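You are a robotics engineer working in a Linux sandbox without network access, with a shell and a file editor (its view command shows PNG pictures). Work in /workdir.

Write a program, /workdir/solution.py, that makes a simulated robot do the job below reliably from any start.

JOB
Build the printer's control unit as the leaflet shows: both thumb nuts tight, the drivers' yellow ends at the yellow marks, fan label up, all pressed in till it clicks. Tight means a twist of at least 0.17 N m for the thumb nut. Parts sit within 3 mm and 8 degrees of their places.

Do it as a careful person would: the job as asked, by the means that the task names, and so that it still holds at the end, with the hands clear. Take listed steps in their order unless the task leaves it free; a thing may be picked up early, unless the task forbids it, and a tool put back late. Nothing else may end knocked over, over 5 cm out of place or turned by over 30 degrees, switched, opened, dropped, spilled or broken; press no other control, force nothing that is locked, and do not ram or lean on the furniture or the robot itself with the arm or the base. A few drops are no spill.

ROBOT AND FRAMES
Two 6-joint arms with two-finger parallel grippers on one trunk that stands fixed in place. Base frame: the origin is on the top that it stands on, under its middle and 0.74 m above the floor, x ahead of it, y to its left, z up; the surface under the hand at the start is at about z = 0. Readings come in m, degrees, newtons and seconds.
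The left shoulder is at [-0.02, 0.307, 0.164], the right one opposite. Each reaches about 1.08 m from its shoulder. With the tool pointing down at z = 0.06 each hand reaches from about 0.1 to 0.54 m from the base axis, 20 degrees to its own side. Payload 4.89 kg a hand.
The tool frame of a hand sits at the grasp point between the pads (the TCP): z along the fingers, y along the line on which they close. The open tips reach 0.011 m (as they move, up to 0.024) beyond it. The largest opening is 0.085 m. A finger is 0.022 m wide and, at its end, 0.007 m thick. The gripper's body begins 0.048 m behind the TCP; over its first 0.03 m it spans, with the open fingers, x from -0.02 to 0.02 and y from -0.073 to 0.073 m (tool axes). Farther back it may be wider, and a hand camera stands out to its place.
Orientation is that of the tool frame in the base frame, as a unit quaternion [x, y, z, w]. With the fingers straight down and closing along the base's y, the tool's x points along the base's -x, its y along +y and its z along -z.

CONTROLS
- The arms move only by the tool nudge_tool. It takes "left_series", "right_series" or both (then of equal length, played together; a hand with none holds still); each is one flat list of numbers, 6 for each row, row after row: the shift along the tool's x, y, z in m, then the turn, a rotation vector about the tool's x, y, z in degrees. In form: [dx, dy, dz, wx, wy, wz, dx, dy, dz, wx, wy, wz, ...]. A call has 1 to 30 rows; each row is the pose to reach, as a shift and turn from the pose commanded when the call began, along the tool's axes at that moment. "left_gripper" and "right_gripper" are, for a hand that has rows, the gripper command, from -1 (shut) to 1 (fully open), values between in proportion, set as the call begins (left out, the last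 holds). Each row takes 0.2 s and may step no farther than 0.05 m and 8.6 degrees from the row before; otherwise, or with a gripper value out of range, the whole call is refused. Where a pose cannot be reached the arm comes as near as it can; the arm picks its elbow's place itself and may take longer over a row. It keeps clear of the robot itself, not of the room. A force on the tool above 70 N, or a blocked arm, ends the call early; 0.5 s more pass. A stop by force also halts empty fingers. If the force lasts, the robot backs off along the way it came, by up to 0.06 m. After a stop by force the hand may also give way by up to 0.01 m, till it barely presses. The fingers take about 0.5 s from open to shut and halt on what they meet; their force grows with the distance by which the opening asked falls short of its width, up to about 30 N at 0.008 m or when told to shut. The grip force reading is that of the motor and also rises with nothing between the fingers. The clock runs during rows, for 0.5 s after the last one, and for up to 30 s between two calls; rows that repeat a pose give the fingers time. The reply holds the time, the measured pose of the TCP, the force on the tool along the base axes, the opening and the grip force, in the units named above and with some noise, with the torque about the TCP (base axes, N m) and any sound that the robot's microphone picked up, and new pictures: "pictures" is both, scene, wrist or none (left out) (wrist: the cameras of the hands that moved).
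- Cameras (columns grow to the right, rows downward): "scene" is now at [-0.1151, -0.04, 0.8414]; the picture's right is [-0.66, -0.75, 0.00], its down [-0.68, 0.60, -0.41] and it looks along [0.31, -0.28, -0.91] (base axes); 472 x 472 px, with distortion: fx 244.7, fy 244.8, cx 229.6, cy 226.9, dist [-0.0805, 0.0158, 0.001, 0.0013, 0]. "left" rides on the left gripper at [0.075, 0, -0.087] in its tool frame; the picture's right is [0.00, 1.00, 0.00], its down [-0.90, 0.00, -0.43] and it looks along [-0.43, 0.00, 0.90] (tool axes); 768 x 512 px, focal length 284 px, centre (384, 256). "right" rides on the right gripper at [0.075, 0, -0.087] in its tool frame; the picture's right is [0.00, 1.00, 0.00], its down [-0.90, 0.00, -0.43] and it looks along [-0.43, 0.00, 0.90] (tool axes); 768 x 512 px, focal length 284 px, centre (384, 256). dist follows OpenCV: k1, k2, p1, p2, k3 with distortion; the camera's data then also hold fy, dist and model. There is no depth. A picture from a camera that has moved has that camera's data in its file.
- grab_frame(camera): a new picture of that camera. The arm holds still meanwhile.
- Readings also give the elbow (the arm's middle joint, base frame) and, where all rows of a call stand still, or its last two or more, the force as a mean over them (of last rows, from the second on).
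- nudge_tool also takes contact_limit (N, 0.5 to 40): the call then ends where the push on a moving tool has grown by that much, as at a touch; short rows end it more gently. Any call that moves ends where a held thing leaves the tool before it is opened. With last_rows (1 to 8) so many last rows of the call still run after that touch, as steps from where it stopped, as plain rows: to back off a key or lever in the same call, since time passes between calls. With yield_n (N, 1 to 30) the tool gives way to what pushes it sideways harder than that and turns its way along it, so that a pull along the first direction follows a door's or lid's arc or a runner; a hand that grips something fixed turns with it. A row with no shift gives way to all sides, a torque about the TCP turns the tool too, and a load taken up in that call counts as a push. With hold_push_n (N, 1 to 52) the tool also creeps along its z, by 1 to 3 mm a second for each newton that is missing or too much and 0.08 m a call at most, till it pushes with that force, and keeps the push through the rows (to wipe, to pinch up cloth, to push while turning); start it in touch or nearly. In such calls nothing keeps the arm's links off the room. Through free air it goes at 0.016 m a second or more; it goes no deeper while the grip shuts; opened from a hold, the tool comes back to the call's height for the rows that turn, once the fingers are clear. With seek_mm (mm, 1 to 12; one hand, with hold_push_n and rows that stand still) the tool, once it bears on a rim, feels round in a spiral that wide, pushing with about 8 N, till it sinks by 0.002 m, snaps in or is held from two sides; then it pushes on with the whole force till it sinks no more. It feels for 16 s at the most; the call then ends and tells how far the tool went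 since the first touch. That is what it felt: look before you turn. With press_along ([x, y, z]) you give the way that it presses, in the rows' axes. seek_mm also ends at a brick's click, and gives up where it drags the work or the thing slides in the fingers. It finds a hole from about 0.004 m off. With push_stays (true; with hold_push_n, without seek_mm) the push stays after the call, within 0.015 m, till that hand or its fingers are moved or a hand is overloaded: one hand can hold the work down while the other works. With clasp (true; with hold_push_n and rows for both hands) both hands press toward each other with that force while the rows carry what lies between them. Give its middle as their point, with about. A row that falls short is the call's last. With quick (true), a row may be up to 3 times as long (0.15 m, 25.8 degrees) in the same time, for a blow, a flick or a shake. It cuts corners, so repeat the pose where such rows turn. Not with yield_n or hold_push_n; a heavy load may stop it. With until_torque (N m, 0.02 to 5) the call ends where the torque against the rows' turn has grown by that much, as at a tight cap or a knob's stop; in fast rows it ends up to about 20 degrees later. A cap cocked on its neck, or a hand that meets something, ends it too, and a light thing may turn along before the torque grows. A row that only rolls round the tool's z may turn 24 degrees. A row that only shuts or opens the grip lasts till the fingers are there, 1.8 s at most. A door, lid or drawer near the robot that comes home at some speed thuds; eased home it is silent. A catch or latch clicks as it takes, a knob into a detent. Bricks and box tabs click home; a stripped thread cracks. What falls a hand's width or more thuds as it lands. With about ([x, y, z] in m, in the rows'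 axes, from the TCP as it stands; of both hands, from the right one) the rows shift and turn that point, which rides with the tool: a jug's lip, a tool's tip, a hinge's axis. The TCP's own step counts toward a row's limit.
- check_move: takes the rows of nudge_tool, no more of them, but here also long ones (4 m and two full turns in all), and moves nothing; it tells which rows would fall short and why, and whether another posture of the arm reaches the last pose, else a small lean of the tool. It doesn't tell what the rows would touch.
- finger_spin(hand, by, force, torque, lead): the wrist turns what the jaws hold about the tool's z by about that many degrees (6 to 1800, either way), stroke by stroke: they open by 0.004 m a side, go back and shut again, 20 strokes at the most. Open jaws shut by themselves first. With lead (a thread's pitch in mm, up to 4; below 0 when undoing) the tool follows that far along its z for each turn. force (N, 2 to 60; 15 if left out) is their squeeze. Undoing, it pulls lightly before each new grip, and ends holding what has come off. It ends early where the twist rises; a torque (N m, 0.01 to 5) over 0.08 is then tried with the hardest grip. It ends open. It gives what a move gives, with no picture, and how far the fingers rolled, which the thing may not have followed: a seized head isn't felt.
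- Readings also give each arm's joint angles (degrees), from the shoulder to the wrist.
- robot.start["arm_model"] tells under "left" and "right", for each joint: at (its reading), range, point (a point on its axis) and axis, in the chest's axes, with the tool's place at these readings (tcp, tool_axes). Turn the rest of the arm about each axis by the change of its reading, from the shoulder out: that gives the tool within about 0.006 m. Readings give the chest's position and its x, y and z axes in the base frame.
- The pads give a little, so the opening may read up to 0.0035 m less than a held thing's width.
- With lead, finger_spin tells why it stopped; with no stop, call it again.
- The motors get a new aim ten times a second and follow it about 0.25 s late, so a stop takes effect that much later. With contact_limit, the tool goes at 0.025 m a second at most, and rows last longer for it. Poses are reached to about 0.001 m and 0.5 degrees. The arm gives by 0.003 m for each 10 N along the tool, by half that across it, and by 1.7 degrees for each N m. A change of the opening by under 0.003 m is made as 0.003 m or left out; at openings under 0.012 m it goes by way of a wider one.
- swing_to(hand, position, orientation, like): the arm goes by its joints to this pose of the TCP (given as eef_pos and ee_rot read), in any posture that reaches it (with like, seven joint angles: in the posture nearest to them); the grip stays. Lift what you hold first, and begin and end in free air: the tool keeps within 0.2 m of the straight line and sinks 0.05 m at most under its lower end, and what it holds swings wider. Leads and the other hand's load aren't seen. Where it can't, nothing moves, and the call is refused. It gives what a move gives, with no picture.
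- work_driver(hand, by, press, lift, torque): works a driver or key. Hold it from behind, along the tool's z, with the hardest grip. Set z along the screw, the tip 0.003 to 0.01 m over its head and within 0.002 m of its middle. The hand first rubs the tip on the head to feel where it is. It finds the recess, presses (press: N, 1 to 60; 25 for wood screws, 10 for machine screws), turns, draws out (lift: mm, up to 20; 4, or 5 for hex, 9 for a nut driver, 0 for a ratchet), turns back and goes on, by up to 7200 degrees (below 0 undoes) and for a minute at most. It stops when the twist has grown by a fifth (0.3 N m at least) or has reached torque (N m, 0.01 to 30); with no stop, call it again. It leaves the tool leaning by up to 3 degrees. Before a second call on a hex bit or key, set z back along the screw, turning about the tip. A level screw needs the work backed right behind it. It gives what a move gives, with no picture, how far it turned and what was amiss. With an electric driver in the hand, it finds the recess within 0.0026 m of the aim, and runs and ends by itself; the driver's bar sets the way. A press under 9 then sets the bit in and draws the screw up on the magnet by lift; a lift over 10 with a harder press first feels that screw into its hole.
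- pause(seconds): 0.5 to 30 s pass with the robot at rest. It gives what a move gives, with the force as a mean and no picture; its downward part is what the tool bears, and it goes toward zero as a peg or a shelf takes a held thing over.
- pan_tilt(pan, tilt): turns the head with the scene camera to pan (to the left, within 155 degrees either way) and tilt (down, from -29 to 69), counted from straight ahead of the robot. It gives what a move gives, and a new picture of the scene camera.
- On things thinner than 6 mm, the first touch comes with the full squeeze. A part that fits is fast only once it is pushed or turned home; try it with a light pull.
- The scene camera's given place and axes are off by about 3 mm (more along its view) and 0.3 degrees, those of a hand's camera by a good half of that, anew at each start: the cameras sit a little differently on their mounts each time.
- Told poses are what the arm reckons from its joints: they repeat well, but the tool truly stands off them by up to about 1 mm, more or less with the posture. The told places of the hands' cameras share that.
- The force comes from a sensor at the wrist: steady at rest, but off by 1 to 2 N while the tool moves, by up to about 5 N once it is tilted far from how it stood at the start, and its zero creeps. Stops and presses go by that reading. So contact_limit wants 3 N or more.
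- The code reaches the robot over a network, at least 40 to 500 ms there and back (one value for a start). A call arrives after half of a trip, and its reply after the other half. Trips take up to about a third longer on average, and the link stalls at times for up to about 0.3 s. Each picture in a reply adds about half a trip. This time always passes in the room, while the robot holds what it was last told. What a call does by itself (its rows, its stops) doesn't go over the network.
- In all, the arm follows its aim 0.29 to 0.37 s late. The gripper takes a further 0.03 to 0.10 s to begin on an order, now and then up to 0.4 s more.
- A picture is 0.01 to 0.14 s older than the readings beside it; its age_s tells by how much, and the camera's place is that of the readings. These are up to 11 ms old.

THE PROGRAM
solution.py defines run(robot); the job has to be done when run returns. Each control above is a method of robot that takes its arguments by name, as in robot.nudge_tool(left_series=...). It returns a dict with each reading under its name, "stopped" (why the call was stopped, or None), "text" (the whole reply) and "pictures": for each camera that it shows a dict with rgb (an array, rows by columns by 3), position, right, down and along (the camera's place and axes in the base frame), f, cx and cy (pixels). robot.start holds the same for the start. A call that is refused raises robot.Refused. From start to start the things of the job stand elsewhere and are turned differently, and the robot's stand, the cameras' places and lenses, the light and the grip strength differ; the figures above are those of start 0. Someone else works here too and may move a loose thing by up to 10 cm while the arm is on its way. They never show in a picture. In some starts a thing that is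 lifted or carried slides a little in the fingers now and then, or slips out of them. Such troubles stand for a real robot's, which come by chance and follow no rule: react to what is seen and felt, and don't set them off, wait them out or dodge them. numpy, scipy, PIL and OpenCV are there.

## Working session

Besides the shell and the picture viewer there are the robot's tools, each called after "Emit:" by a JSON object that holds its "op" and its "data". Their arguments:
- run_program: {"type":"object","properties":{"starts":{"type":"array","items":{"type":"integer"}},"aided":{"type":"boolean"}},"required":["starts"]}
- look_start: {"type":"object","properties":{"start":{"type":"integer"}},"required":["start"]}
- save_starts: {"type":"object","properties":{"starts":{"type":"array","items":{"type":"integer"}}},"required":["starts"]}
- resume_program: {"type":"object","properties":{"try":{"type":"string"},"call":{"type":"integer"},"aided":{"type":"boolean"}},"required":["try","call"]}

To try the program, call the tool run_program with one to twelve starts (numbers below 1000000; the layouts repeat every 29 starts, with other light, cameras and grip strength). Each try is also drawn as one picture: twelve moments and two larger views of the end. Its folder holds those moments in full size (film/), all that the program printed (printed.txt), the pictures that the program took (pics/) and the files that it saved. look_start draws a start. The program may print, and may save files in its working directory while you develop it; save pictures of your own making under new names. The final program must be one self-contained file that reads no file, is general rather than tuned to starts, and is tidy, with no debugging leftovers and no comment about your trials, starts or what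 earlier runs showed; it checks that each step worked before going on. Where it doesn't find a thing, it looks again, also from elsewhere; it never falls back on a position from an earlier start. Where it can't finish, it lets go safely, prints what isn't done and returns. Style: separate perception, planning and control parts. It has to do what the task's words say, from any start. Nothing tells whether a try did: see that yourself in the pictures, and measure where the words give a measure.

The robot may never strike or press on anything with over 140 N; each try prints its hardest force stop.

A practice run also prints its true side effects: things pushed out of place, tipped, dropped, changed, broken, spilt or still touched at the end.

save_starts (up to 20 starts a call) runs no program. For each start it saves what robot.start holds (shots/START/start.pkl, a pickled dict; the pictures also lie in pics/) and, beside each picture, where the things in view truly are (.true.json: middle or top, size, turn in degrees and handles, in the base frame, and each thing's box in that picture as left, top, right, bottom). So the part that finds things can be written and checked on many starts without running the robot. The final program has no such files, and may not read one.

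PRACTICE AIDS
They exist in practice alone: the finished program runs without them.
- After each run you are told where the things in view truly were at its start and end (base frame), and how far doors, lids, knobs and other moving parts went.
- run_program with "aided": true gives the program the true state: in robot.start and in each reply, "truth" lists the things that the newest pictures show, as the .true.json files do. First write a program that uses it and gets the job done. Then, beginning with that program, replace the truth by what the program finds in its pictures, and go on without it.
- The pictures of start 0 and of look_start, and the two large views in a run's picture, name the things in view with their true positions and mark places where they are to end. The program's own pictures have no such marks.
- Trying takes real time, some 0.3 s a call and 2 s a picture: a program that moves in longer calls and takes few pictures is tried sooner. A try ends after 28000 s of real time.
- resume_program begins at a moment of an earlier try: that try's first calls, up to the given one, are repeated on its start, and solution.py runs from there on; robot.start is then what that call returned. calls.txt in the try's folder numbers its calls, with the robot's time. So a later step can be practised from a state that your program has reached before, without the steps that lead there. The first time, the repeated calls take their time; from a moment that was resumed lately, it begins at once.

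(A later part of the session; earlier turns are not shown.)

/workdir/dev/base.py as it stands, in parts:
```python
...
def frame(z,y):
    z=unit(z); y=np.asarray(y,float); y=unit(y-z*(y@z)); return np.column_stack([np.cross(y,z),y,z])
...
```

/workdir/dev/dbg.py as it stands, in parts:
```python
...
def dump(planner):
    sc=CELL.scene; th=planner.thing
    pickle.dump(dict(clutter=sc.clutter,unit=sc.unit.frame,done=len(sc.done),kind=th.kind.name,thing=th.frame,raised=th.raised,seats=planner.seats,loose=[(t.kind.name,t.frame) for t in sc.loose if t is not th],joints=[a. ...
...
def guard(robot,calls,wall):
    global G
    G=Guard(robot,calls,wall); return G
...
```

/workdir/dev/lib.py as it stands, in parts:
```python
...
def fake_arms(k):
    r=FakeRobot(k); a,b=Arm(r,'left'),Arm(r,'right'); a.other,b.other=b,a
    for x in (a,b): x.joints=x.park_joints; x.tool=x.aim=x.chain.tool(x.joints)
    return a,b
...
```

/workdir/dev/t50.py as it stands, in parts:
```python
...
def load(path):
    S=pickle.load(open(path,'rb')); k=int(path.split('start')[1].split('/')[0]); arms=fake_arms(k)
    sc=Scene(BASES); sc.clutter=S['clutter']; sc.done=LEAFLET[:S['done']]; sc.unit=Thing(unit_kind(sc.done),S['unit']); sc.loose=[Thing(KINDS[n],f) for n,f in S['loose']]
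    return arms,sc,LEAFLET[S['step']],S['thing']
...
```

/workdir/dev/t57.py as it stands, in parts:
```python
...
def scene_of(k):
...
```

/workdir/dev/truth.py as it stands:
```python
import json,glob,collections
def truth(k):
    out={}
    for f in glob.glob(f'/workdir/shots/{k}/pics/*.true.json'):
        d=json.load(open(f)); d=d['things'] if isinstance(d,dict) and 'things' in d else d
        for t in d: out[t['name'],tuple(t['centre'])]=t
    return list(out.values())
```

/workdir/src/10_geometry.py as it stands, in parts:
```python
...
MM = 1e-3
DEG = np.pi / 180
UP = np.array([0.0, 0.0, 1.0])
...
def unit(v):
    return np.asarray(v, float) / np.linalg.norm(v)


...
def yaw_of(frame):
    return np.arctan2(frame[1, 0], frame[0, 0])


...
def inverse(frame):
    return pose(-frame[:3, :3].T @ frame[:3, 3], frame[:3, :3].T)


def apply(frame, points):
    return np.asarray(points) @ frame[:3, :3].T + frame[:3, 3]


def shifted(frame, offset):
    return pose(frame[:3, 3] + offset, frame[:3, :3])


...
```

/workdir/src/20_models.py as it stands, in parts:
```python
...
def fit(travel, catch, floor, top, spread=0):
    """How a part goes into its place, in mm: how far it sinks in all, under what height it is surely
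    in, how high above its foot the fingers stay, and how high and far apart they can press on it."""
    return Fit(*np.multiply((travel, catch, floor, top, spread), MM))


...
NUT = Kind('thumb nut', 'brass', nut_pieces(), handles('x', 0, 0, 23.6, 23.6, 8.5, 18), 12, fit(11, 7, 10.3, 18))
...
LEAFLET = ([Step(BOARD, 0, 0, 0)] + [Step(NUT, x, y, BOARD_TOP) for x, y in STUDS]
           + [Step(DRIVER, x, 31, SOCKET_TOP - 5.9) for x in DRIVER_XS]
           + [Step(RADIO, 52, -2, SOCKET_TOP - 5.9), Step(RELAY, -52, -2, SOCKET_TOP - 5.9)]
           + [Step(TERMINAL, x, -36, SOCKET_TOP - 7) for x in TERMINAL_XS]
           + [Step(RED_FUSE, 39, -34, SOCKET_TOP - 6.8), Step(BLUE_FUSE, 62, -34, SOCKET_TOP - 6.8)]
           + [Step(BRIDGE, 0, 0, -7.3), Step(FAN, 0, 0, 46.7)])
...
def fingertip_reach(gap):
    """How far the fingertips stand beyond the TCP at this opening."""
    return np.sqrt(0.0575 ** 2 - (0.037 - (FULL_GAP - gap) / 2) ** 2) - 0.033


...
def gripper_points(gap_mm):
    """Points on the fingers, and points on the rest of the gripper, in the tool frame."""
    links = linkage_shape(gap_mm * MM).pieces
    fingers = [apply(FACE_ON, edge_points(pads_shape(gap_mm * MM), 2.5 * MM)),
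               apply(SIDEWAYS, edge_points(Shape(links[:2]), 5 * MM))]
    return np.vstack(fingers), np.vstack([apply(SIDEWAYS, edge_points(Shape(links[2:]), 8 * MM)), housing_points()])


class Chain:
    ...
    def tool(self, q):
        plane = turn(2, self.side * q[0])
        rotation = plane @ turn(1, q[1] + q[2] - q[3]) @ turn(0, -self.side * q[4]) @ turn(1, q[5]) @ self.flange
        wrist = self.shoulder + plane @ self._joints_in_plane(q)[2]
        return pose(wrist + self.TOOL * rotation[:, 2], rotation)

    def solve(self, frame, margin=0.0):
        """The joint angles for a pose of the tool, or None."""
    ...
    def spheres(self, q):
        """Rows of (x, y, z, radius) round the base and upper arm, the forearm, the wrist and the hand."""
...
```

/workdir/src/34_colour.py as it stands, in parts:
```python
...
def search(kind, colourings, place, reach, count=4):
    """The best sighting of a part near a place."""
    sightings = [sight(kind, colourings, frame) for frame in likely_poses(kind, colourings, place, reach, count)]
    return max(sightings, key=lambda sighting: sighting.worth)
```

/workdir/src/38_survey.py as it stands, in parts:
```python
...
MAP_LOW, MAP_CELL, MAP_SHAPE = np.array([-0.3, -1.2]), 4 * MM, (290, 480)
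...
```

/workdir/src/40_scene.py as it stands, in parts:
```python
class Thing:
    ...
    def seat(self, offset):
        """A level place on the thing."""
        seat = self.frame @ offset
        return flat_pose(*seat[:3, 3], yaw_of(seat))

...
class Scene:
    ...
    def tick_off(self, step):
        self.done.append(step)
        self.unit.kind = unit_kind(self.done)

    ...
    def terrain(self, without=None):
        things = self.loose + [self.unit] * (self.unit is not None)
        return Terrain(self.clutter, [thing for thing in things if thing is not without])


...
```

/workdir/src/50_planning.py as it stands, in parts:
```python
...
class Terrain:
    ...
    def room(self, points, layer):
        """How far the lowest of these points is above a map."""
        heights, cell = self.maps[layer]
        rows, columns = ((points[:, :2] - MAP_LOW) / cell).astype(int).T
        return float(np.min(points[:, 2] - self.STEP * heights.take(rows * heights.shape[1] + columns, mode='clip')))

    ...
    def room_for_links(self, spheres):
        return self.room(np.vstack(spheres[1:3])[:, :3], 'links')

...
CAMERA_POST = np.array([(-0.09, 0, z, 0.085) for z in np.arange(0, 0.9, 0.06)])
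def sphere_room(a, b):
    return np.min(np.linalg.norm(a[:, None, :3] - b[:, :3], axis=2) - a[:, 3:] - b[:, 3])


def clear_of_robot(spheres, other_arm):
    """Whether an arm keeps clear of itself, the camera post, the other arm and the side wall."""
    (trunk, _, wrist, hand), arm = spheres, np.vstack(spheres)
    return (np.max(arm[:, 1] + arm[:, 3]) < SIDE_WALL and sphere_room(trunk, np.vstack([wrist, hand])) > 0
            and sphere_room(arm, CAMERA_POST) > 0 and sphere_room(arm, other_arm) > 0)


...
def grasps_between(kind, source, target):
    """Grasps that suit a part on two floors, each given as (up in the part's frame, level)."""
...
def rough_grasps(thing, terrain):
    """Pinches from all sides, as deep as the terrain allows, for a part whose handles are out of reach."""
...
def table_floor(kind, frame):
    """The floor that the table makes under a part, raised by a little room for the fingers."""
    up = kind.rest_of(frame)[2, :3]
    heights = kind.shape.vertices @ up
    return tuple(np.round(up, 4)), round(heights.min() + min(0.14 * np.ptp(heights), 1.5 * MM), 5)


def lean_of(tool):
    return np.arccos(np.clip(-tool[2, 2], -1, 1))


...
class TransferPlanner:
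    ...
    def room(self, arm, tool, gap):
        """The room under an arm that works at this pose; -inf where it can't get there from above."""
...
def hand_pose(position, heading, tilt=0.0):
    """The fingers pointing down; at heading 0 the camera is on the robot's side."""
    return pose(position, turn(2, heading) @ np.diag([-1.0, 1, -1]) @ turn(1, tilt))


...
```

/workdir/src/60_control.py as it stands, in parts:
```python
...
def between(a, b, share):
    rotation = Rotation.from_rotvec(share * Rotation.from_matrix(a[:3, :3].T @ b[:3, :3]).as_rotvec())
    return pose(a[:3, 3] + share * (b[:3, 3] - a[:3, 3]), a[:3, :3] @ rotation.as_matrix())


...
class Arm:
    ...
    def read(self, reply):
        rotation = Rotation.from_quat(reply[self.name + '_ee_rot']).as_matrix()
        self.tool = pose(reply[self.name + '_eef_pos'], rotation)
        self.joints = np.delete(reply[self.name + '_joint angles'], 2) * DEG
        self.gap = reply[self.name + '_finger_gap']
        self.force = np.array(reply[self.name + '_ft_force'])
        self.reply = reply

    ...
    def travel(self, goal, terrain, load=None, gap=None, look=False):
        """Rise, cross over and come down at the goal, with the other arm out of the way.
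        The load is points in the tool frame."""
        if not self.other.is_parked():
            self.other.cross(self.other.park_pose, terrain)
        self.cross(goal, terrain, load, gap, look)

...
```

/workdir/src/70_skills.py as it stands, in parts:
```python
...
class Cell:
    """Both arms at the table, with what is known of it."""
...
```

```bash
cd /workdir && cat > dev/t87.py <<'E'
import sys; CASES=[tuple(map(int,a.split(':'))) for a in sys.argv[1:]]; sys.argv[1:]=['x']
exec(open('/workdir/dev/t57.py').read())
def why2(T,a,tool,gap):
    low,high=(a.chain.solve(shifted(tool,UP*l),6*DEG) for l in (0,0.07))
    if low is None or high is None: return 'ik' if low is None else 'ikH'
    sp=a.chain.spheres(low); pads,body=gripper_points(round(gap/MM)); f,b=T.room(apply(tool,pads),'fingers'),T.room(apply(tool,body),'body')
    if f<0.0003: return f'f{f*1e3:.0f}'
    if b<0.0025: return f'b{b*1e3:.0f}'
    if T.room_for_links(sp)<0: return 'links'
    for s in (sp,a.chain.spheres(high)):
        r=sphere_room(s[0],np.vstack(s[2:])); 
        if r<0: return f'self{r*1e3:.0f}'
        if not clear_of_robot(s,a.other.parked): return 'robot'
    return 'OK'
ims=[]
for K,I in CASES:
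    sc=scene_of(K); arms=fake_arms(K)
    for i,step in enumerate(LEAFLET):
        ths=[t for t in sc.loose if t.kind is step.kind]
        if i==I: break
        if ths: sc.loose.remove(ths[0])
        sc.tick_off(step)
    th=ths[0]; kind=th.kind; seat=sc.unit.seat(step.seat); T=sc.terrain(th); print('==',K,I,kind.name,th.centre,th.frame[2,:3],'seat',seat[:3,3],round(yaw_of(seat)/DEG))
    up=table_floor(kind,np.eye(4))
    print(' seat',Counter((a.name[0],why2(T,a,seat@tw@g.frame,g.width+0.005)) for g in grasps_between(kind,up,((0,0,1),kind.fit.floor)) for tw in kind.twins for a in arms if (seat@tw@g.frame)[2,0]>-0.01 and (kind is not NUT or lean_of(seat@tw@g.frame)<0.03)))
    fl=table_floor(kind,th.frame)
    print(' pick',Counter((a.name[0],why2(T,a,th.frame@g.frame,g.width+0.008)) for g in grasps_between(kind,fl,fl) for a in arms))
    print(' rough',Counter((a.name[0],why2(T,a,th.frame@g.frame,g.width+0.008)) for g in rough_grasps(th,T) for a in arms))
    T2=sc.terrain(); pos=seat[:3,3]+UP*(kind.fit.top+fingertip_reach(kind.fit.spread))
    print(' press',[(t,[why2(T,arms[1],hand_pose(pos,yaw_of(seat)+h*90*DEG,t*DEG),kind.fit.spread) for h in range(4)]) for t in (0,12,-12,25,-25)])
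    h=T2.maps['fingers'][0]*1e-4; im=cv2.applyColorMap(u8(np.sqrt(h/0.15)),cv2.COLORMAP_VIRIDIS)[...,::-1].copy(); c=lambda p:tuple(int(v) for v in ((np.array(p[:2])-MAP_LOW)/MM)[::-1])
    cv2.circle(im,c(th.centre),22,(255,0,0),2); cv2.circle(im,c(seat[:3,3]),16,(255,255,255),2); cv2.circle(im,c((0.06,-0.42)),75,(255,128,0),2)
    ims.append(cv2.resize(im[250:1000,250:1250][::-1,::-1],None,fx=.52,fy=.52,interpolation=cv2.INTER_AREA))
while len(ims)%3: ims.append(ims[0]*0)
cv2.imwrite('/workdir/v/a.png',np.vstack([np.hstack(ims[i:i+3]) for i in range(0,len(ims),3)])[...,::-1])
E
python dev/t87.py 4:1 4:3 19:1 19:14 0:11 2:13
```

```text
== 4 1 thumb nut [ 0.343 -0.403  0.009] [0. 0. 1.] seat [ 0.256 -0.437  0.018] 91
 seat Counter({('r', 'ik'): 144, ('l', 'robot'): 132, ('l', 'ik'): 12})
 pick Counter({('r', 'OK'): 37, ('l', 'OK'): 33, ('l', 'ik'): 23, ('r', 'ik'): 23, ('l', 'ikH'): 2, ('l', 'robot'): 2})
 rough Counter({('r', 'OK'): 77, ('l', 'OK'): 69, ('r', 'ik'): 43, ('l', 'ik'): 39, ('l', 'ikH'): 6, ('l', 'robot'): 6})
 press [(0, ['ik', 'ik', 'ik', 'ik']), (12, ['ik', 'ik', 'self-41', 'OK']), (-12, ['self-6', 'OK', 'ik', 'ik']), (25, ['ik', 'ik', 'self-40', 'OK']), (-25, ['self-6', 'OK', 'ik', 'ik'])]
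== 4 3 driver [ 0.299 -0.544  0.007] [ 0.994  0.    -0.114] seat [ 0.182 -0.425  0.02 ] 91
 seat Counter({('l', 'robot'): 5, ('r', 'ik'): 5, ('r', 'self-9'): 1, ('l', 'b-27'): 1})
 pick Counter({('l', 'ik'): 8, ('r', 'OK'): 5, ('r', 'ik'): 5, ('l', 'robot'): 2})
 rough Counter({('l', 'ik'): 108, ('r', 'OK'): 74, ('r', 'ik'): 46, ('l', 'OK'): 6, ('l', 'robot'): 6})
 press [(0, ['ik', 'ik', 'ik', 'ik']), (12, ['ik', 'ik', 'ik', 'ik']), (-12, ['ik', 'ik', 'ik', 'ik']), (25, ['ik', 'ik', 'self-97', 'self-35']), (-25, ['ik', 'self-11', 'ik', 'ik'])]
== 19 1 thumb nut [ 0.428 -0.459  0.009] [0. 0. 1.] seat [ 0.22  -0.456  0.015] -92
 seat Counter({('r', 'ik'): 144, ('l', 'robot'): 132, ('l', 'ik'): 12})
 pick Counter({('l', 'ik'): 46, ('r', 'OK'): 19, ('r', 'ik'): 10, ('r', 'b-27'): 6, ('l', 'OK'): 5, ('r', 'b-12'): 3, ('r', 'b1'): 2, ('r', 'b-13'): 2, ('l', 'b-27'): 2, ('l', 'b-34'): 2, ('r', 'b-34'): 2, ('l', 'b-42'): 2, ('r', 'b-42'): 2, ('r', 'b-35'): 1, ('r', 'b-44'): 1, ('r', 'b-32'): 1, ('r', 'b-130'): 1, ('r', 'b-88'): 1, ('l', 'b-12'): 1, ('r', 'b-60'): 1, ('r', 'b-109'): 1, ('r', 'b-119'): 1, ('r', 'b-85'): 1, ('l', 'b-52'): 1, ('r', 'b-52'): 1, ('r', 'b-101'): 1, ('r', 'b-201'): 1, ('r', 'b-151'): 1, ('l', 'b-53'): 1, ('r', 'b-53'): 1})
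 rough Counter({('r', 'OK'): 48, ('l', 'ik'): 43, ('l', 'OK'): 16, ('r', 'ik'): 13, ('l', 'ikH'): 2})
 press [(0, ['ik', 'ik', 'ik', 'ik']), (12, ['ik', 'self-23', 'ik', 'ik']), (-12, ['ik', 'ik', 'ik', 'self-0']), (25, ['self-81', 'OK', 'ik', 'ik']), (-25, ['ik', 'ik', 'ik', 'OK'])]
== 19 14 blue fuse [ 0.129 -0.511  0.003] [1. 0. 0.] seat [ 0.223 -0.596  0.017] -92
 seat Counter({('l', 'ik'): 22, ('r', 'ik'): 8, ('r', 'OK'): 4, ('r', 'f-1'): 4, ('r', 'f-2'): 4, ('r', 'b2'): 2, ('r', 'f0'): 2, ('l', 'f-12'): 2})
 pick Counter({('r', 'ik'): 8, ('l', 'ik'): 6, ('l', 'f-34'): 2, ('l', 'f-47'): 2, ('r', 'self-25'): 1, ('r', 'self-3'): 1})
 rough Counter({('l', 'ik'): 6, ('r', 'ik'): 6})
 press [(0, ['OK', 'OK', 'OK', 'OK']), (12, ['OK', 'OK', 'ik', 'ik']), (-12, ['ik', 'ik', 'ik', 'OK']), (25, ['OK', 'OK', 'ik', 'ik']), (-25, ['ik', 'ik', 'ik', 'OK'])]
== 0 11 terminal block [ 0.392 -0.679  0.006] [0. 1. 0.] seat [ 0.274 -0.422  0.017] -90
 seat Counter({('r', 'ik'): 16, ('l', 'OK'): 8, ('l', 'ik'): 6, ('l', 'f-10'): 4, ('l', 'f-11'): 4, ('r', 'f-11'): 4, ('l', 'ikH'): 2, ('r', 'self-19'): 2, ('r', 'self-16'): 2})
 pick Counter({('l', 'ik'): 10, ('r', 'b-2'): 2, ('r', 'b-15'): 2, ('r', 'OK'): 2, ('r', 'b-25'): 2, ('r', 'ik'): 2})
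 rough Counter({('l', 'ik'): 42, ('r', 'OK'): 38, ('r', 'ik'): 4})
 press [(0, ['ik', 'ik', 'ik', 'ik']), (12, ['self-13', 'OK', 'ik', 'ik']), (-12, ['ik', 'ik', 'robot', 'OK']), (25, ['self-20', 'OK', 'ik', 'ik']), (-25, ['ik', 'ik', 'self-11', 'OK'])]
== 2 13 red fuse [ 0.081 -0.54   0.003] [1. 0. 0.] seat [ 0.275 -0.535  0.017] -94
 seat Counter({('l', 'ik'): 20, ('r', 'ik'): 8, ('r', 'f-3'): 6, ('r', 'f-2'): 6, ('r', 'f-4'): 4, ('l', 'ikH'): 2, ('l', 'robot'): 2})
 pick Counter({('l', 'ik'): 8, ('r', 'ik'): 8, ('l', 'b-17'): 1, ('l', 'b-53'): 1, ('r', 'OK'): 1, ('r', 'self-11'): 1})
 rough Counter({('l', 'ik'): 14, ('r', 'ik'): 14})
 press [(0, ['OK', 'OK', 'OK', 'OK']), (12, ['OK', 'OK', 'ik', 'ik']), (-12, ['ik', 'ik', 'OK', 'OK']), (25, ['OK', 'OK', 'ik', 'ik']), (-25, ['ik', 'ik', 'OK', 'OK'])]
```

View /workdir/v/a.png

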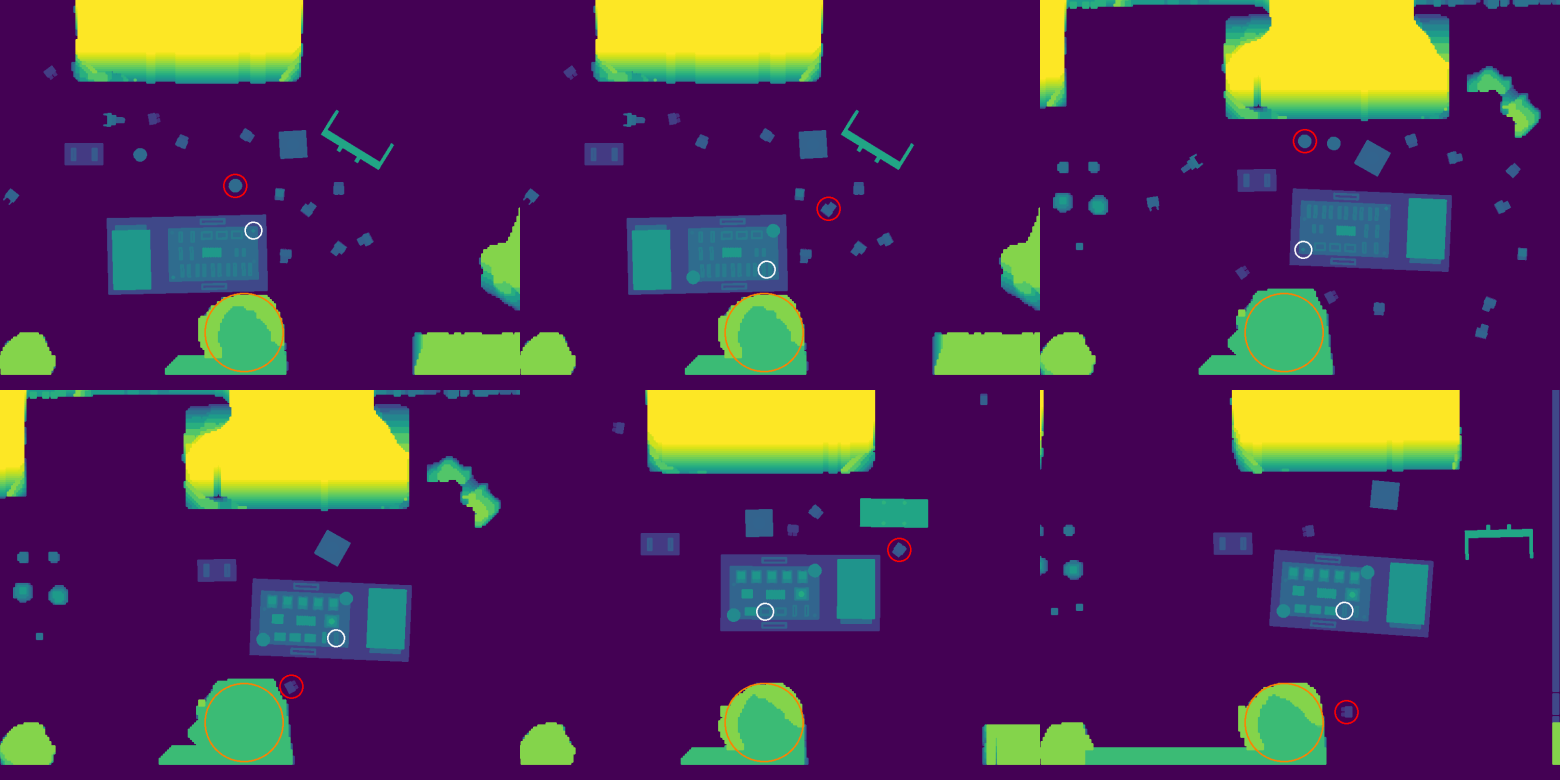

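```bash
cd /workdir && cat > dev/t88.py <<'E'
exec(open('/workdir/dev/lib.py').read())
l,r=fake_arms(4); print(l.chain.limits.T/DEG, l.chain.shoulder, r.chain.shoulder)
for p in ((0.256,-0.437,0.04),(0.22,-0.456,0.04),(0.182,-0.425,0.05),(0.182,-0.395,0.05),(0.182,-0.366,0.05)):
  for tilt in (0,20,35):
    t=hand_pose(p,np.pi,tilt*DEG); q=l.chain.solve(t)
    if q is None: print(p,tilt,'ik'); continue
    s=l.chain.spheres(q); print(p,tilt,t[:3,2].round(1),(q/DEG).round(),'post',[round(sphere_room(x,CAMERA_POST)*1e3) for x in s],'other',[round(sphere_room(x,r.parked)*1e3) for x in s])
E
python dev/t88.py; ls dev/x*.py; grep -l check_move dev/*.py; cat dev/build.sh
```

```text
[[-170.  -95.    2.  -66. -170. -175.]
 [ 170.  112.  164.  273.  170.  175.]] [0.06  0.42  0.164] [ 0.06  -0.42   0.164]
(0.256, -0.437, 0.04) 0 [ 0.  0. -1.] [  68.   64.   36.  100.   90. -112.] post [10, 153, 320, 391] other [331, 162, 10, 12]
(0.256, -0.437, 0.04) 20 [ 0.3 -0.  -0.9] [  74.   62.   43.  111.  109. -107.] post [-23, 118, 272, 372] other [335, 118, -31, -33]
(0.256, -0.437, 0.04) 35 [ 0.6 -0.  -0.8] [  77.   63.   46.  118.  124. -105.] post [-47, 94, 245, 347] other [343, 83, -35, -43]
(0.22, -0.456, 0.04) 0 [ 0.  0. -1.] [  71.   67.   30.   97.   90. -109.] post [-8, 138, 313, 382] other [326, 126, -29, -26]
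(0.22, -0.456, 0.04) 20 [ 0.3 -0.  -0.9] [  76.   65.   37.  107.  109. -105.] post [-39, 102, 270, 365] other [337, 84, -51, -48]
(0.22, -0.456, 0.04) 35 [ 0.6 -0.  -0.8] [  80.   66.   39.  113.  124. -102.] post [-61, 78, 247, 352] other [337, 48, -43, -74]
(0.182, -0.425, 0.05) 0 [ 0.  0. -1.] [  73.   59.   45.  104.   90. -107.] post [-17, 124, 266, 335] other [335, 129, -23, -42]
(0.182, -0.425, 0.05) 20 [ 0.3 -0.  -0.9] [  78.   58.   49.  112.  110. -103.] post [-49, 89, 227, 318] other [347, 96, -8, -54]
(0.182, -0.425, 0.05) 35 [ 0.6 -0.  -0.8] [  82.   60.   51.  116.  125. -100.] post [-74, 62, 205, 307] other [356, 45, -28, -73]
(0.182, -0.395, 0.05) 0 [ 0.  0. -1.] [  72.   53.   55.  109.   90. -108.] post [-15, 127, 242, 311] other [342, 155, 6, -20]
(0.182, -0.395, 0.05) 20 [ 0.3 -0.  -0.9] [  78.   54.   59.  116.  110. -103.] post [-45, 91, 200, 293] other [353, 113, 9, -48]
(0.182, -0.395, 0.05) 35 [ 0.6 -0.  -0.8] [  82.   55.   60.  121.  125. -100.] post [-65, 66, 176, 282] other [360, 66, -24, -64]
(0.182, -0.366, 0.05) 0 [ 0.  0. -1.] [  71.   49.   63.  112.   90. -109.] post [-7, 131, 219, 289] other [351, 182, 34, -5]
(0.182, -0.366, 0.05) 20 [ 0.3 -0.  -0.9] [  77.   49.   66.  120.  109. -103.] post [-34, 94, 175, 270] other [362, 132, 18, -29]
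(0.182, -0.366, 0.05) 35 [ 0.6 -0.  -0.8] [  81.   51.   68.  125.  125. -100.] post [-55, 68, 150, 255] other [368, 89, -12, -43]
dev/x1.py
dev/x2.py
dev/x3.py
dev/x4.py
dev/x5.py
dev/x6.py
dev/x7.py
dev/x8.py
dev/x9.py
dev/x1.py
dev/x4.py
#!/bin/bash
# usage: build.sh [dev script]
cd /workdir
if [ -z "$1" ]; then cat src/*.py > solution.py; else cat src/*.py dev/guard.py dev/dbg.py "$1" > solution.py; fi
python -c "import ast;ast.parse(open('/workdir/solution.py').read())"; wc -l solution.py
```

Emit:
{"op": "look_start", "data": {"start": 4}}

```text
clock: 0.0
left_eef_pos: [0.5589, -0.0506, 0.322]
left_ee_rot: [-0.001, 1.0, 0.0, 0.0]
left_ft_force: [0.0, 0.0, 0.0]
left_torque: [0.0, 0.0, 0.0]
left_finger_gap: 0.0853
left_grasp_force: 0.0
left_joint angles: [32.1, 25.2, 0.0, 62.4, 87.6, 90.0, 32.1]
left_elbow: [0.2099, 0.318, 0.5481]
right_eef_pos: [0.208, -0.9139, 0.3154]
right_ee_rot: [0.0, 1.0, 0.0, 0.0]
right_ft_force: [0.0, 0.0, 0.0]
right_torque: [0.0, 0.0, 0.0]
right_finger_gap: 0.0853
right_grasp_force: 0.1
right_joint angles: [-88.4, 1.0, 0.0, 93.6, 94.6, 90.0, -88.4]
right_elbow: [0.0669, -0.4269, 0.5891]
chest position: [-0.0, -0.0001, 0.1639]
chest axes: [[1.0, 0.0004, 0.0], [-0.0004, 1.0, 0.0], [0.0, 0.0, 1.0]]
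head pan, tilt: [-38.0, 60.0]
pictures: runs/016_start4/pics/000_scene.png, runs/016_start4/pics/000_right.png, runs/016_start4/pics/000_left.png
```

View /workdir/runs/016_start4/pics/000_scene.png

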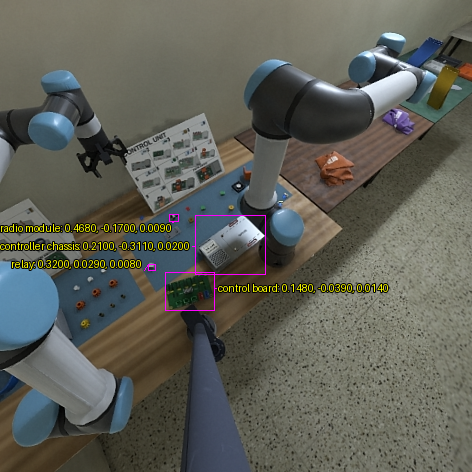

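```bash
cd /workdir && grep -n -B3 -A12 check_move dev/x4.py | cut -c1-220 | head -60; grep -h -A6 check_move runs/*/calls.log 2>/dev/null | cut -c1-260 | head -40
```

```text
55-            if q is None: continue
56-            Q=[q0+(q-q0)*i/30 for i in range(1,31)]; P=[fk(h,x) for x in Q]
57-            rows=[np.r_[R0.T@(u[0]-p0),Rot.from_matrix(R0.T@u[1]).as_rotvec(degrees=True)] for u in P]
58:            try: o=b.r.check_move(right_series=[float(x) for x in np.ravel(rows)])['text']
59-            except robot.Refused as e: o='refused '+str(e)
60-            res.append((Q,o))
61-        pickle.dump(res,open('oracle.pkl','wb'))
```

```bash
cd /workdir && cat > dev/x10.py <<'E'
def run(robot):
    robot=guard(robot,1500,900)
    try:
        cell=Cell(robot); l,r=cell.arms; T=cell.scene.terrain(); out=[]
        def ask(arm,goal):
            q0=arm.joints; q1=arm.chain.solve(shifted(goal,UP*0.2))
            mid=[arm.chain.tool(q) for q in np.linspace(q0,q1,9)[1:]] if q1 is not None else [between(arm.aim,shifted(goal,UP*0.2),s) for s in np.linspace(0,1,9)[1:]]
            path=mid+[shifted(goal,UP*z) for z in (0.15,0.1,0.05,0)]; moves=[inverse(arm.aim)@t for t in path]
            rows=[(*m[:3,3],*Rotation.from_matrix(m[:3,:3]).as_rotvec(degrees=True)) for m in moves]
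            try: return robot.check_move(**{arm.name+'_series':np.ravel(rows).tolist()})['text']
            except robot.Refused as e: return 'refused '+str(e)
        r.travel(hand_pose((0.33,-0.5,0.25),0),T)
        for x,y in ((0.256,-0.437),(0.22,-0.456),(0.18,-0.425),(0.2,-0.5),(0.13,-0.51),(0.08,-0.54)):
            for h in range(0,360,45):
                for tilt in (0,20,-20,35,-35):
                    g=hand_pose((x,y,0.03),h*DEG,tilt*DEG); out.append(('right',r.joints,l.joints,g,(x,y,h,tilt),ask(r,g)))
        r.park_joints=np.array((-166,-10,112,102,90,-60))*DEG; r.park_pose=r.chain.tool(r.park_joints); r.parked=np.vstack(r.chain.spheres(r.park_joints))
        l.travel(hand_pose((0.35,-0.3,0.25),0),T)
        for x in (0.18,0.2,0.22,0.24,0.26):
            for y in (-0.38,-0.42,-0.46,-0.5):
                for h in range(0,360,45):
                    g=hand_pose((x,y,0.03),h*DEG); out.append(('left',l.joints,r.joints,g,(x,y,h,0),ask(l,g)))
    except Exception: print(traceback.format_exc())
    pickle.dump(out,open('oracle.pkl','wb'))
E
dev/build.sh dev/x10.py
```

```text
2338 solution.py
```

Emit:
{"op": "run_program", "data": {"starts": [4], "aided": true}}

```text
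start 4: the program ran to its end; ended at 94 s after 404 calls; force stops 0; side effects: none; picture: runs/017_start4/film.png
truly, at the start (base frame, m): controller chassis middle [0.21, -0.311, 0.02], turned 91.0 degrees; control board middle [0.148, -0.039, 0.014], turned -110.0 degrees; stepper driver middle [0.207, -0.501, 0.007], turned 177.0 degrees; stepper driver middle [0.326, -0.489, 0.012], turned -102.0 degrees; stepper driver middle [0.238, -0.653, 0.007], turned 118.0 degrees; stepper driver middle [0.299, -0.544, 0.007], turned -38.0 degrees; stepper driver middle [0.22, -0.602, 0.007], turned 143.0 degrees; terminal block middle [0.337, -0.602, 0.007], turned -92.0 degrees; terminal block middle [0.427, -0.3, 0.007], turned -112.0 degrees; terminal block middle [0.439, -0.425, 0.007], turned 148.0 degrees; blade fuse middle [0.471, -0.246, 0.003], turned -80.0 degrees; blade fuse middle [0.559, -0.049, 0.003], turned -143.0 degrees; relay middle [0.32, 0.029, 0.008], turned 51.0 degrees; radio module middle [0.468, -0.17, 0.009], turned -2.0 degrees; thumb nut middle [0.343, -0.403, 0.009], turned -125.0 degrees; thumb nut middle [0.401, -0.219, 0.009], turned 21.0 degrees
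truly, at the end (base frame, m): controller chassis middle [0.21, -0.311, 0.02], turned 91.0 degrees; control board middle [0.148, -0.039, 0.014], turned -110.0 degrees; terminal block middle [0.427, -0.3, 0.007], turned -112.0 degrees; terminal block middle [0.439, -0.425, 0.007], turned 148.0 degrees; blade fuse middle [0.471, -0.246, 0.003], turned -80.0 degrees; blade fuse middle [0.559, -0.049, 0.003], turned -143.0 degrees; relay middle [0.32, 0.029, 0.008], turned 51.0 degrees; radio module middle [0.468, -0.17, 0.009], turned -2.0 degrees; thumb nut middle [0.401, -0.219, 0.009], turned 21.0 degrees; fan bridge middle [0.426, -0.634, 0.026], turned 148.0 degrees; board fan middle [0.423, -0.513, 0.008], turned -87.0 degrees; fuse stand middle [0.403, -0.119, 0.006], turned -90.0 degrees; control unit leaflet middle [0.642, -0.314, 0.133], turned -90.0 degrees
```

```bash
cd /workdir && cat > dev/t89.py <<'E'
exec(open('/workdir/dev/lib.py').read())
O=pickle.load(open('/workdir/runs/017_start4/oracle.pkl','rb')); print(len(O))
print(Counter(re.sub(r'[-\d.]+','#',re.sub(r'(#[, ]*)+','#',re.sub(r'[-\d.]+','#',o[-1]))) for o in O).most_common(14))
for o in O[:3]+O[-3:]: print(o[0],o[4],o[5])
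E
python dev/t89.py | cut -c1-3500
```

```text
400
[("right hand would fall short: row #(row #: the arm would meet the robot's body; short by #m and #degrees; no clear posture reaches the last pose from here)", 119), ("right hand would fall short: row #(row #: the arm would meet the robot's body; short by #m and #degrees; no clear posture reaches the last pose from here; it does with the tool turned by [#] degrees about the base axes)", 65), ('every row is in reach', 42), ('left hand would fall short: row #(row #: joint #at its end (#is at the shoulder); short by #m and #degrees; no clear posture reaches the last pose from here; it does with the tool turned by [#] degrees about the base axes)', 33), ('left hand would fall short: row #(row #: joint #at its end (#is at the shoulder); short by #m and #degrees; another posture of the arm reaches the last pose)', 33), ('left hand would fall short: row #(row #: the arm would meet the other arm; short by #m and #degrees; no clear posture reaches the last pose from here)', 22), ('left hand would fall short: row #(row #: the arm would meet the other arm; short by #m and #degrees; no clear posture reaches the last pose from here; it does with the tool turned by [#] degrees about the base axes)', 21), ("right hand would fall short: row #(row #: the arm would meet the robot's body; short by #m and #degrees; another posture of the arm reaches the last pose)", 20), ('left hand would fall short: row #(row #: joint #at its end (#is at the shoulder); short by #m and #degrees; no clear posture reaches the last pose from here)', 17), ('right hand would fall short: row #(row #: joint #at its end (#is at the shoulder); short by #m and #degrees; another posture of the arm reaches the last pose)', 10), ('right hand would fall short: row #(row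 #: joint #at its end (#is at the shoulder); short by #m and #degrees; no clear posture reaches the last pose from here; it does with the tool turned by [#] degrees about the base axes)', 6), ('left hand would fall short: row #(row #: the arm would meet the other arm; short by #m and #degrees; another posture of the arm reaches the last pose)', 4), ('right hand would fall short: row #(row #: joint #at its end (#is at the shoulder); short by #m and #degrees; no clear posture reaches the last pose from here)', 3), ("left hand would fall short: row #(row #: the arm would meet the robot's body; short by #m and #degrees; no clear posture reaches the last pose from here; it does with the tool turned by [#] degrees about the base axes)", 3)]
right (0.256, -0.437, 0, 0) right hand would fall short: row 11, 12 (row 11: the arm would meet the robot's body; short by 0.041 m and 0.0 degrees; another posture of the arm reaches the last pose)
right (0.256, -0.437, 0, 20) every row is in reach
right (0.256, -0.437, 0, -20) right hand would fall short: row 5, 6, 7, 8, 9, 10, 11, 12 (row 5: the arm would meet the robot's body; short by 0.003 m and 1.0 degrees; no clear posture reaches the last pose from here; it does with the tool turned by [-20.0, 21.0, -7.0] degrees about the base axes)
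left (0.26, -0.5, 225, 0) left hand would fall short: row 5, 6, 7, 8, 9, 10, 11, 12 (row 5: joint 3 at its end (1 is at the shoulder); short by 0.015 m and 8.0 degrees; no clear posture reaches the last pose from here; it does with the tool turned by [-21.0, -21.0, 0.0] degrees about the base axes)
left (0.26, -0.5, 270, 0) left hand would fall short: row 5, 6, 7, 8, 9, 10, 11, 12 (row 5: joint 3 at its end (1 is at the shoulder); short by 0.015 m and 6.0 degrees; no clear posture reaches the last pose from here; it does with the tool turned by [-21.0, -21.0, 0.0] degrees about the base axes)
left (0.26, -0.5, 315, 0) left hand would fall short: row 5, 6, 7, 8, 9, 10, 11, 12 (row 5: joint 3 at its end (1 is at the shoulder); short by 0.016 m and 3.0 degrees; no clear posture reaches the last pose from here; it does with the tool turned by [-30.0, 0.0, 0.0] degrees about the base axes)
```

```bash
cd /workdir && cat > dev/t89.py <<'E'
exec(open('/workdir/dev/lib.py').read())
O=pickle.load(open('/workdir/runs/017_start4/oracle.pkl','rb')); l,r=fake_arms(4)
def code(o):
    t=o[5]
    if 'every row' in t: s='OK'
    else:
        s={'body':'B','other':'O','joint':'J'}[re.search('body|other|joint',t).group()]+re.search(r'row (\d+)',t).group(1)+':'+str(round(1e3*float(re.search(r'short by ([\d.]+)',t).group(1))))+('P' if 'another posture' in t else '')
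    a=l if o[0]=='left' else r; q=a.chain.solve(o[3]); other=np.vstack((r if a is l else l).chain.spheres(o[2]))
    if q is None: m='ik'
    else: sp=a.chain.spheres(q); m=str(round(1e3*min(sphere_room(sp[0],np.vstack(sp[2:])),sphere_room(np.vstack(sp),other))))
    return f'{s}/{m}'.ljust(13)
rows={}
for o in O: rows.setdefault((o[0][0],*o[4][:2],o[4][3]),[]).append(code(o))
for k,v in rows.items(): print(str(k).ljust(26),''.join(v))
E
python dev/t89.py
```

```text
Traceback (most recent call last):
  File "/workdir/dev/t89.py", line 13, in <module>
    for o in O: rows.setdefault((o[0][0],*o[4][:2],o[4][3]),[]).append(code(o))
                                                                       ~~~~^^^
  File "/workdir/dev/t89.py", line 7, in code
    s={'body':'B','other':'O','joint':'J'}[re.search('body|other|joint',t).group()]+re.search(r'row (\d+)',t).group(1)+':'+str(round(1e3*float(re.search(r'short by ([\d.]+)',t).group(1))))+('P' if 'another posture' in t else '')
                                           ^^^^^^^^^^^^^^^^^^^^^^^^^^^^^^^^^^^^^
AttributeError: 'NoneType' object has no attribute 'group'
```

```bash
cd /workdir && sed -i "s/re.search('body|other|joint',t).group()/(re.findall('body|other arm|joint',t)+['joint'])[0].split()[0]/" dev/t89.py && python dev/t89.py
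```

```text
('r', 0.256, -0.437, 0)    B11:41P/ik   B10:52P/ik   B12:43P/ik   J8:5P/ik     J8:3P/ik     B10:51P/ik   B11:21P/ik   B10:14/ik    
('r', 0.256, -0.437, 20)   OK/26        OK/24        B11:15P/ik   J8:4/ik      J6:9/ik      B6:3/ik      B9:44/ik     OK/-10       
('r', 0.256, -0.437, -20)  B5:3/ik      B6:4/ik      B9:44/ik     J8:5P/ik     J8:2P/53     OK/24        B11:15P/ik   B9:16/ik     
('r', 0.256, -0.437, 35)   OK/60        OK/65        B11:16P/ik   J8:3/ik      B5:3/ik      B6:3/ik      B9:50/-38    OK/23        
('r', 0.256, -0.437, -35)  B4:9/ik      B6:10/ik     B8:3P/1      J8:5P/ik     J8:2P/100    OK/65        B11:16P/ik   B6:3/ik      
('r', 0.22, -0.456, 0)     B7:10/ik     B7:10/ik     B7:10/ik     B7:10/ik     B7:10/ik     B7:10/ik     B7:10/ik     B7:10/ik     
('r', 0.22, -0.456, 20)    OK/-2        B12:34/ik    B10:39/ik    B7:8/ik      B5:9/ik      B6:4/ik      B8:3/ik      B11:29/-39   
('r', 0.22, -0.456, -20)   B4:5/ik      B5:14/ik     B8:6/ik      B7:7P/7      J8:4P/24     B12:34/ik    B10:39/ik    B5:8/ik      
('r', 0.22, -0.456, 35)    OK/31        OK/27        B11:53/ik    J7:9/ik      B5:15/ik     B6:11/ik     B8:6/-66     OK/-2        
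('r', 0.22, -0.456, -35)   B3:4/ik      B5:9/ik      B8:9/-21     B7:7P/40     B9:28P/63    OK/27        B11:53/ik    B4:9/ik      
('r', 0.18, -0.425, 0)     B6:13/ik     B6:15/ik     B6:14/ik     B6:14/ik     J6:18/ik     B6:14/ik     B6:14/ik     B6:13/ik     
('r', 0.18, -0.425, 20)    B9:50/ik     B9:50/ik     B8:13/ik     B6:5/ik      B5:21/ik     B5:3/ik      B7:10/ik     B7:5/ik      
('r', 0.18, -0.425, -20)   B4:19/ik     B4:16/ik     B5:16/ik     B7:13/ik     B8:14/ik     B8:3/ik      B8:12/ik     B4:5/ik      
('r', 0.18, -0.425, 35)    B9:21P/-19   B9:43/ik     B9:50/ik     J7:23/ik     B4:6/ik      B5:11/ik     B6:12/ik     B8:15/-57    
('r', 0.18, -0.425, -35)   B3:12/ik     B3:8/ik      B5:20/ik     B7:13/-14    B8:13P/21    B9:43/ik     B9:50/ik     B4:22/ik     
('r', 0.2, -0.5, 0)        B6:6/ik      B6:6/ik      B6:6/ik      B6:6/ik      B6:6/ik      B6:6/ik      B6:6/ik      B6:6/ik      
('r', 0.2, -0.5, 20)       B12:4/ik     B11:8/ik     B8:10/ik     B6:15/ik     B4:5/ik      B7:7/ik      B9:20/ik     B12:39/-25   
('r', 0.2, -0.5, -20)      B4:10/ik     B6:7/ik      J8:4/ik      J7:5P/17     B9:36/ik     B11:8/ik     B6:8/ik      B4:7/ik      
('r', 0.2, -0.5, 35)       OK/36        B12:34/ik    B10:37/ik    B6:10/ik     B4:9/ik      B6:5/ik      B9:18/-40    OK/11        
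('r', 0.2, -0.5, -35)      B3:6/ik      B5:3/ik      J8:5P/ik     J7:4P/52     B8:10P/47    B12:34/ik    B9:15/ik     B3:3/ik      
('r', 0.13, -0.51, 0)      B4:6/ik      B4:6/ik      B4:6/ik      B4:6/ik      B4:6/ik      B4:6/ik      B4:6/ik      B4:6/ik      
('r', 0.13, -0.51, 20)     B8:11/ik     B6:12/ik     B5:11/ik     B4:10/ik     B3:4/ik      B6:11/ik     B7:9/ik      B8:8/ik      
('r', 0.13, -0.51, -20)    B3:11/ik     B4:5/ik      B6:14/ik     B7:15/ik     B7:10/ik     B5:9/ik      B4:25/ik     B3:10/ik     
('r', 0.13, -0.51, 35)     B8:4/ik      B8:16/ik     B7:22/ik     B5:24/ik     B3:6/ik      B6:11/ik     B8:17/-57    B9:23P/-22   
('r', 0.13, -0.51, -35)    B3:22/ik     B5:16/ik     B6:14/-15    B7:15P/17    B8:3/ik      B8:6/ik      B3:5/ik      B3:21/ik     
('r', 0.08, -0.54, 0)      B5:24/ik     B5:23/ik     J6:16/ik     J5:10/ik     J5:31/ik     B6:27/ik     B5:12/ik     B5:23/ik     
('r', 0.08, -0.54, 20)     B8:12/ik     B5:30/ik     B4:18/ik     B3:4/ik      B3:20/ik     B7:8/ik      B8:11/ik     B9:41/ik     
('r', 0.08, -0.54, -20)    B4:25/ik     J5:13/ik     B6:16/ik     B7:20/ik     B8:23/ik     B4:33/ik     B3:19/ik     B3:24/ik     
('r', 0.08, -0.54, 35)     B9:50/ik     B6:16/ik     B5:23/ik     B4:27/ik     B3:22/ik     B8:19/-71    B9:34P/-24   B9:28/1      
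('r', 0.08, -0.54, -35)    B3:6/ik      B5:17/-26    B6:17P/18    B7:19/5      B8:23/ik     B4:5/ik      B3:27/ik     B2:4/ik      
('l', 0.18, -0.38, 0)      O8:11/-55    O8:11/-46    O8:11/-27    J7:6/-21     O8:10/-15    O8:10/-11    O8:11/-27    O8:11/-21    
('l', 0.18, -0.42, 0)      O7:13/-72    O7:13/-55    O7:13/-39    O7:13/-22    O7:13/-25    O7:13/-19    O7:13/-39    O7:13/-27    
('l', 0.18, -0.46, 0)      O7:28/-71    O7:28/-65    O7:28/-35    O7:28/-30    J5:7/-32     O7:28/-27    O7:28/-35    O7:28/-46    
('l', 0.18, -0.5, 0)       J6:32/ik     J6:32/ik     J6:32/ik     J6:29/ik     J5:8/ik      J6:29/ik     J6:32/ik     J6:32/ik     
('l', 0.2, -0.38, 0)       O10:16/-40   O10:19/-30   O10:44/-10   J7:5/-1      J8:6P/3      OK/9         O10:45/-10   O10:48/-1    
('l', 0.2, -0.42, 0)       O8:14/-52    O8:14/-38    O8:13/-19    J7:5/-5      O8:12P/-5    O8:13/-1     O8:13/-19    O8:14/-11    
('l', 0.2, -0.46, 0)       O7:17/-57    O7:17/-49    O7:17/-20    J7:20P/-14   J5:5P/-15    O7:17/-10    O7:17/-20    O7:17/-27    
('l', 0.2, -0.5, 0)        J6:33/ik     J6:33/ik     J6:33/ik     J6:33/ik     J5:7/ik      J6:33/ik     J6:33/ik     J6:33/ik     
('l', 0.22, -0.38, 0)      O11:34/-22   O11:25P/-13  B12:4/8      J7:6/19      J8:5P/22     OK/29        B12:4/8      B12:10/19    
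('l', 0.22, -0.42, 0)      O10:14/-32   O10:5P/-20   O10:30/0     J7:5P/12     J8:7P/15     OK/18        O10:30/0     OK/6         
('l', 0.22, -0.46, 0)      J7:18/-40    J7:18/-31    J7:18/-3     J7:18P/2     J5:4P/4      J7:18/8      J7:18/-3     J7:18P/-7    
('l', 0.22, -0.5, 0)       J5:8/ik      J5:8/ik      J5:8/ik      J5:6/ik      J5:7/ik      J5:6/ik      J5:8/ik      J5:8/ik      
('l', 0.24, -0.38, 0)      OK/-4        OK/5         OK/27        J7:4P/39     J8:5P/41     OK/48        OK/27        OK/39        
('l', 0.24, -0.42, 0)      O11:24P/-12  OK/-3        OK/20        J7:12P/31    J6:23P/33    OK/37        OK/20        OK/24        
('l', 0.24, -0.46, 0)      J7:23P/-22   J7:22P/-14   J7:20P/14    J7:21P/20    J5:3P/23     J7:21P/27    J7:23P/14    J7:24P/13    
('l', 0.24, -0.5, 0)       J5:11/ik     J5:11/ik     J5:12/ik     J5:11/ik     J5:11/ik     J5:11/ik     J5:12/ik     J5:11/ik     
('l', 0.26, -0.38, 0)      OK/15        OK/23        OK/46        J7:4P/57     J8:4P/60     OK/66        OK/46        OK/57        
('l', 0.26, -0.42, 0)      OK/8         OK/14        OK/40        J7:10P/49    J6:21P/51    OK/56        OK/40        OK/42        
('l', 0.26, -0.46, 0)      J7:25P/-3    J7:25P/4     J7:25P/33    J7:25P/38    J6:26P/42    J6:4P/46     J6:4P/33     J7:25P/33    
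('l', 0.26, -0.5, 0)       J5:16/ik     J5:16/ik     J5:15/ik     J5:15/ik     J5:15/ik     J5:15/ik     J5:15/ik     J5:16/ik     
```

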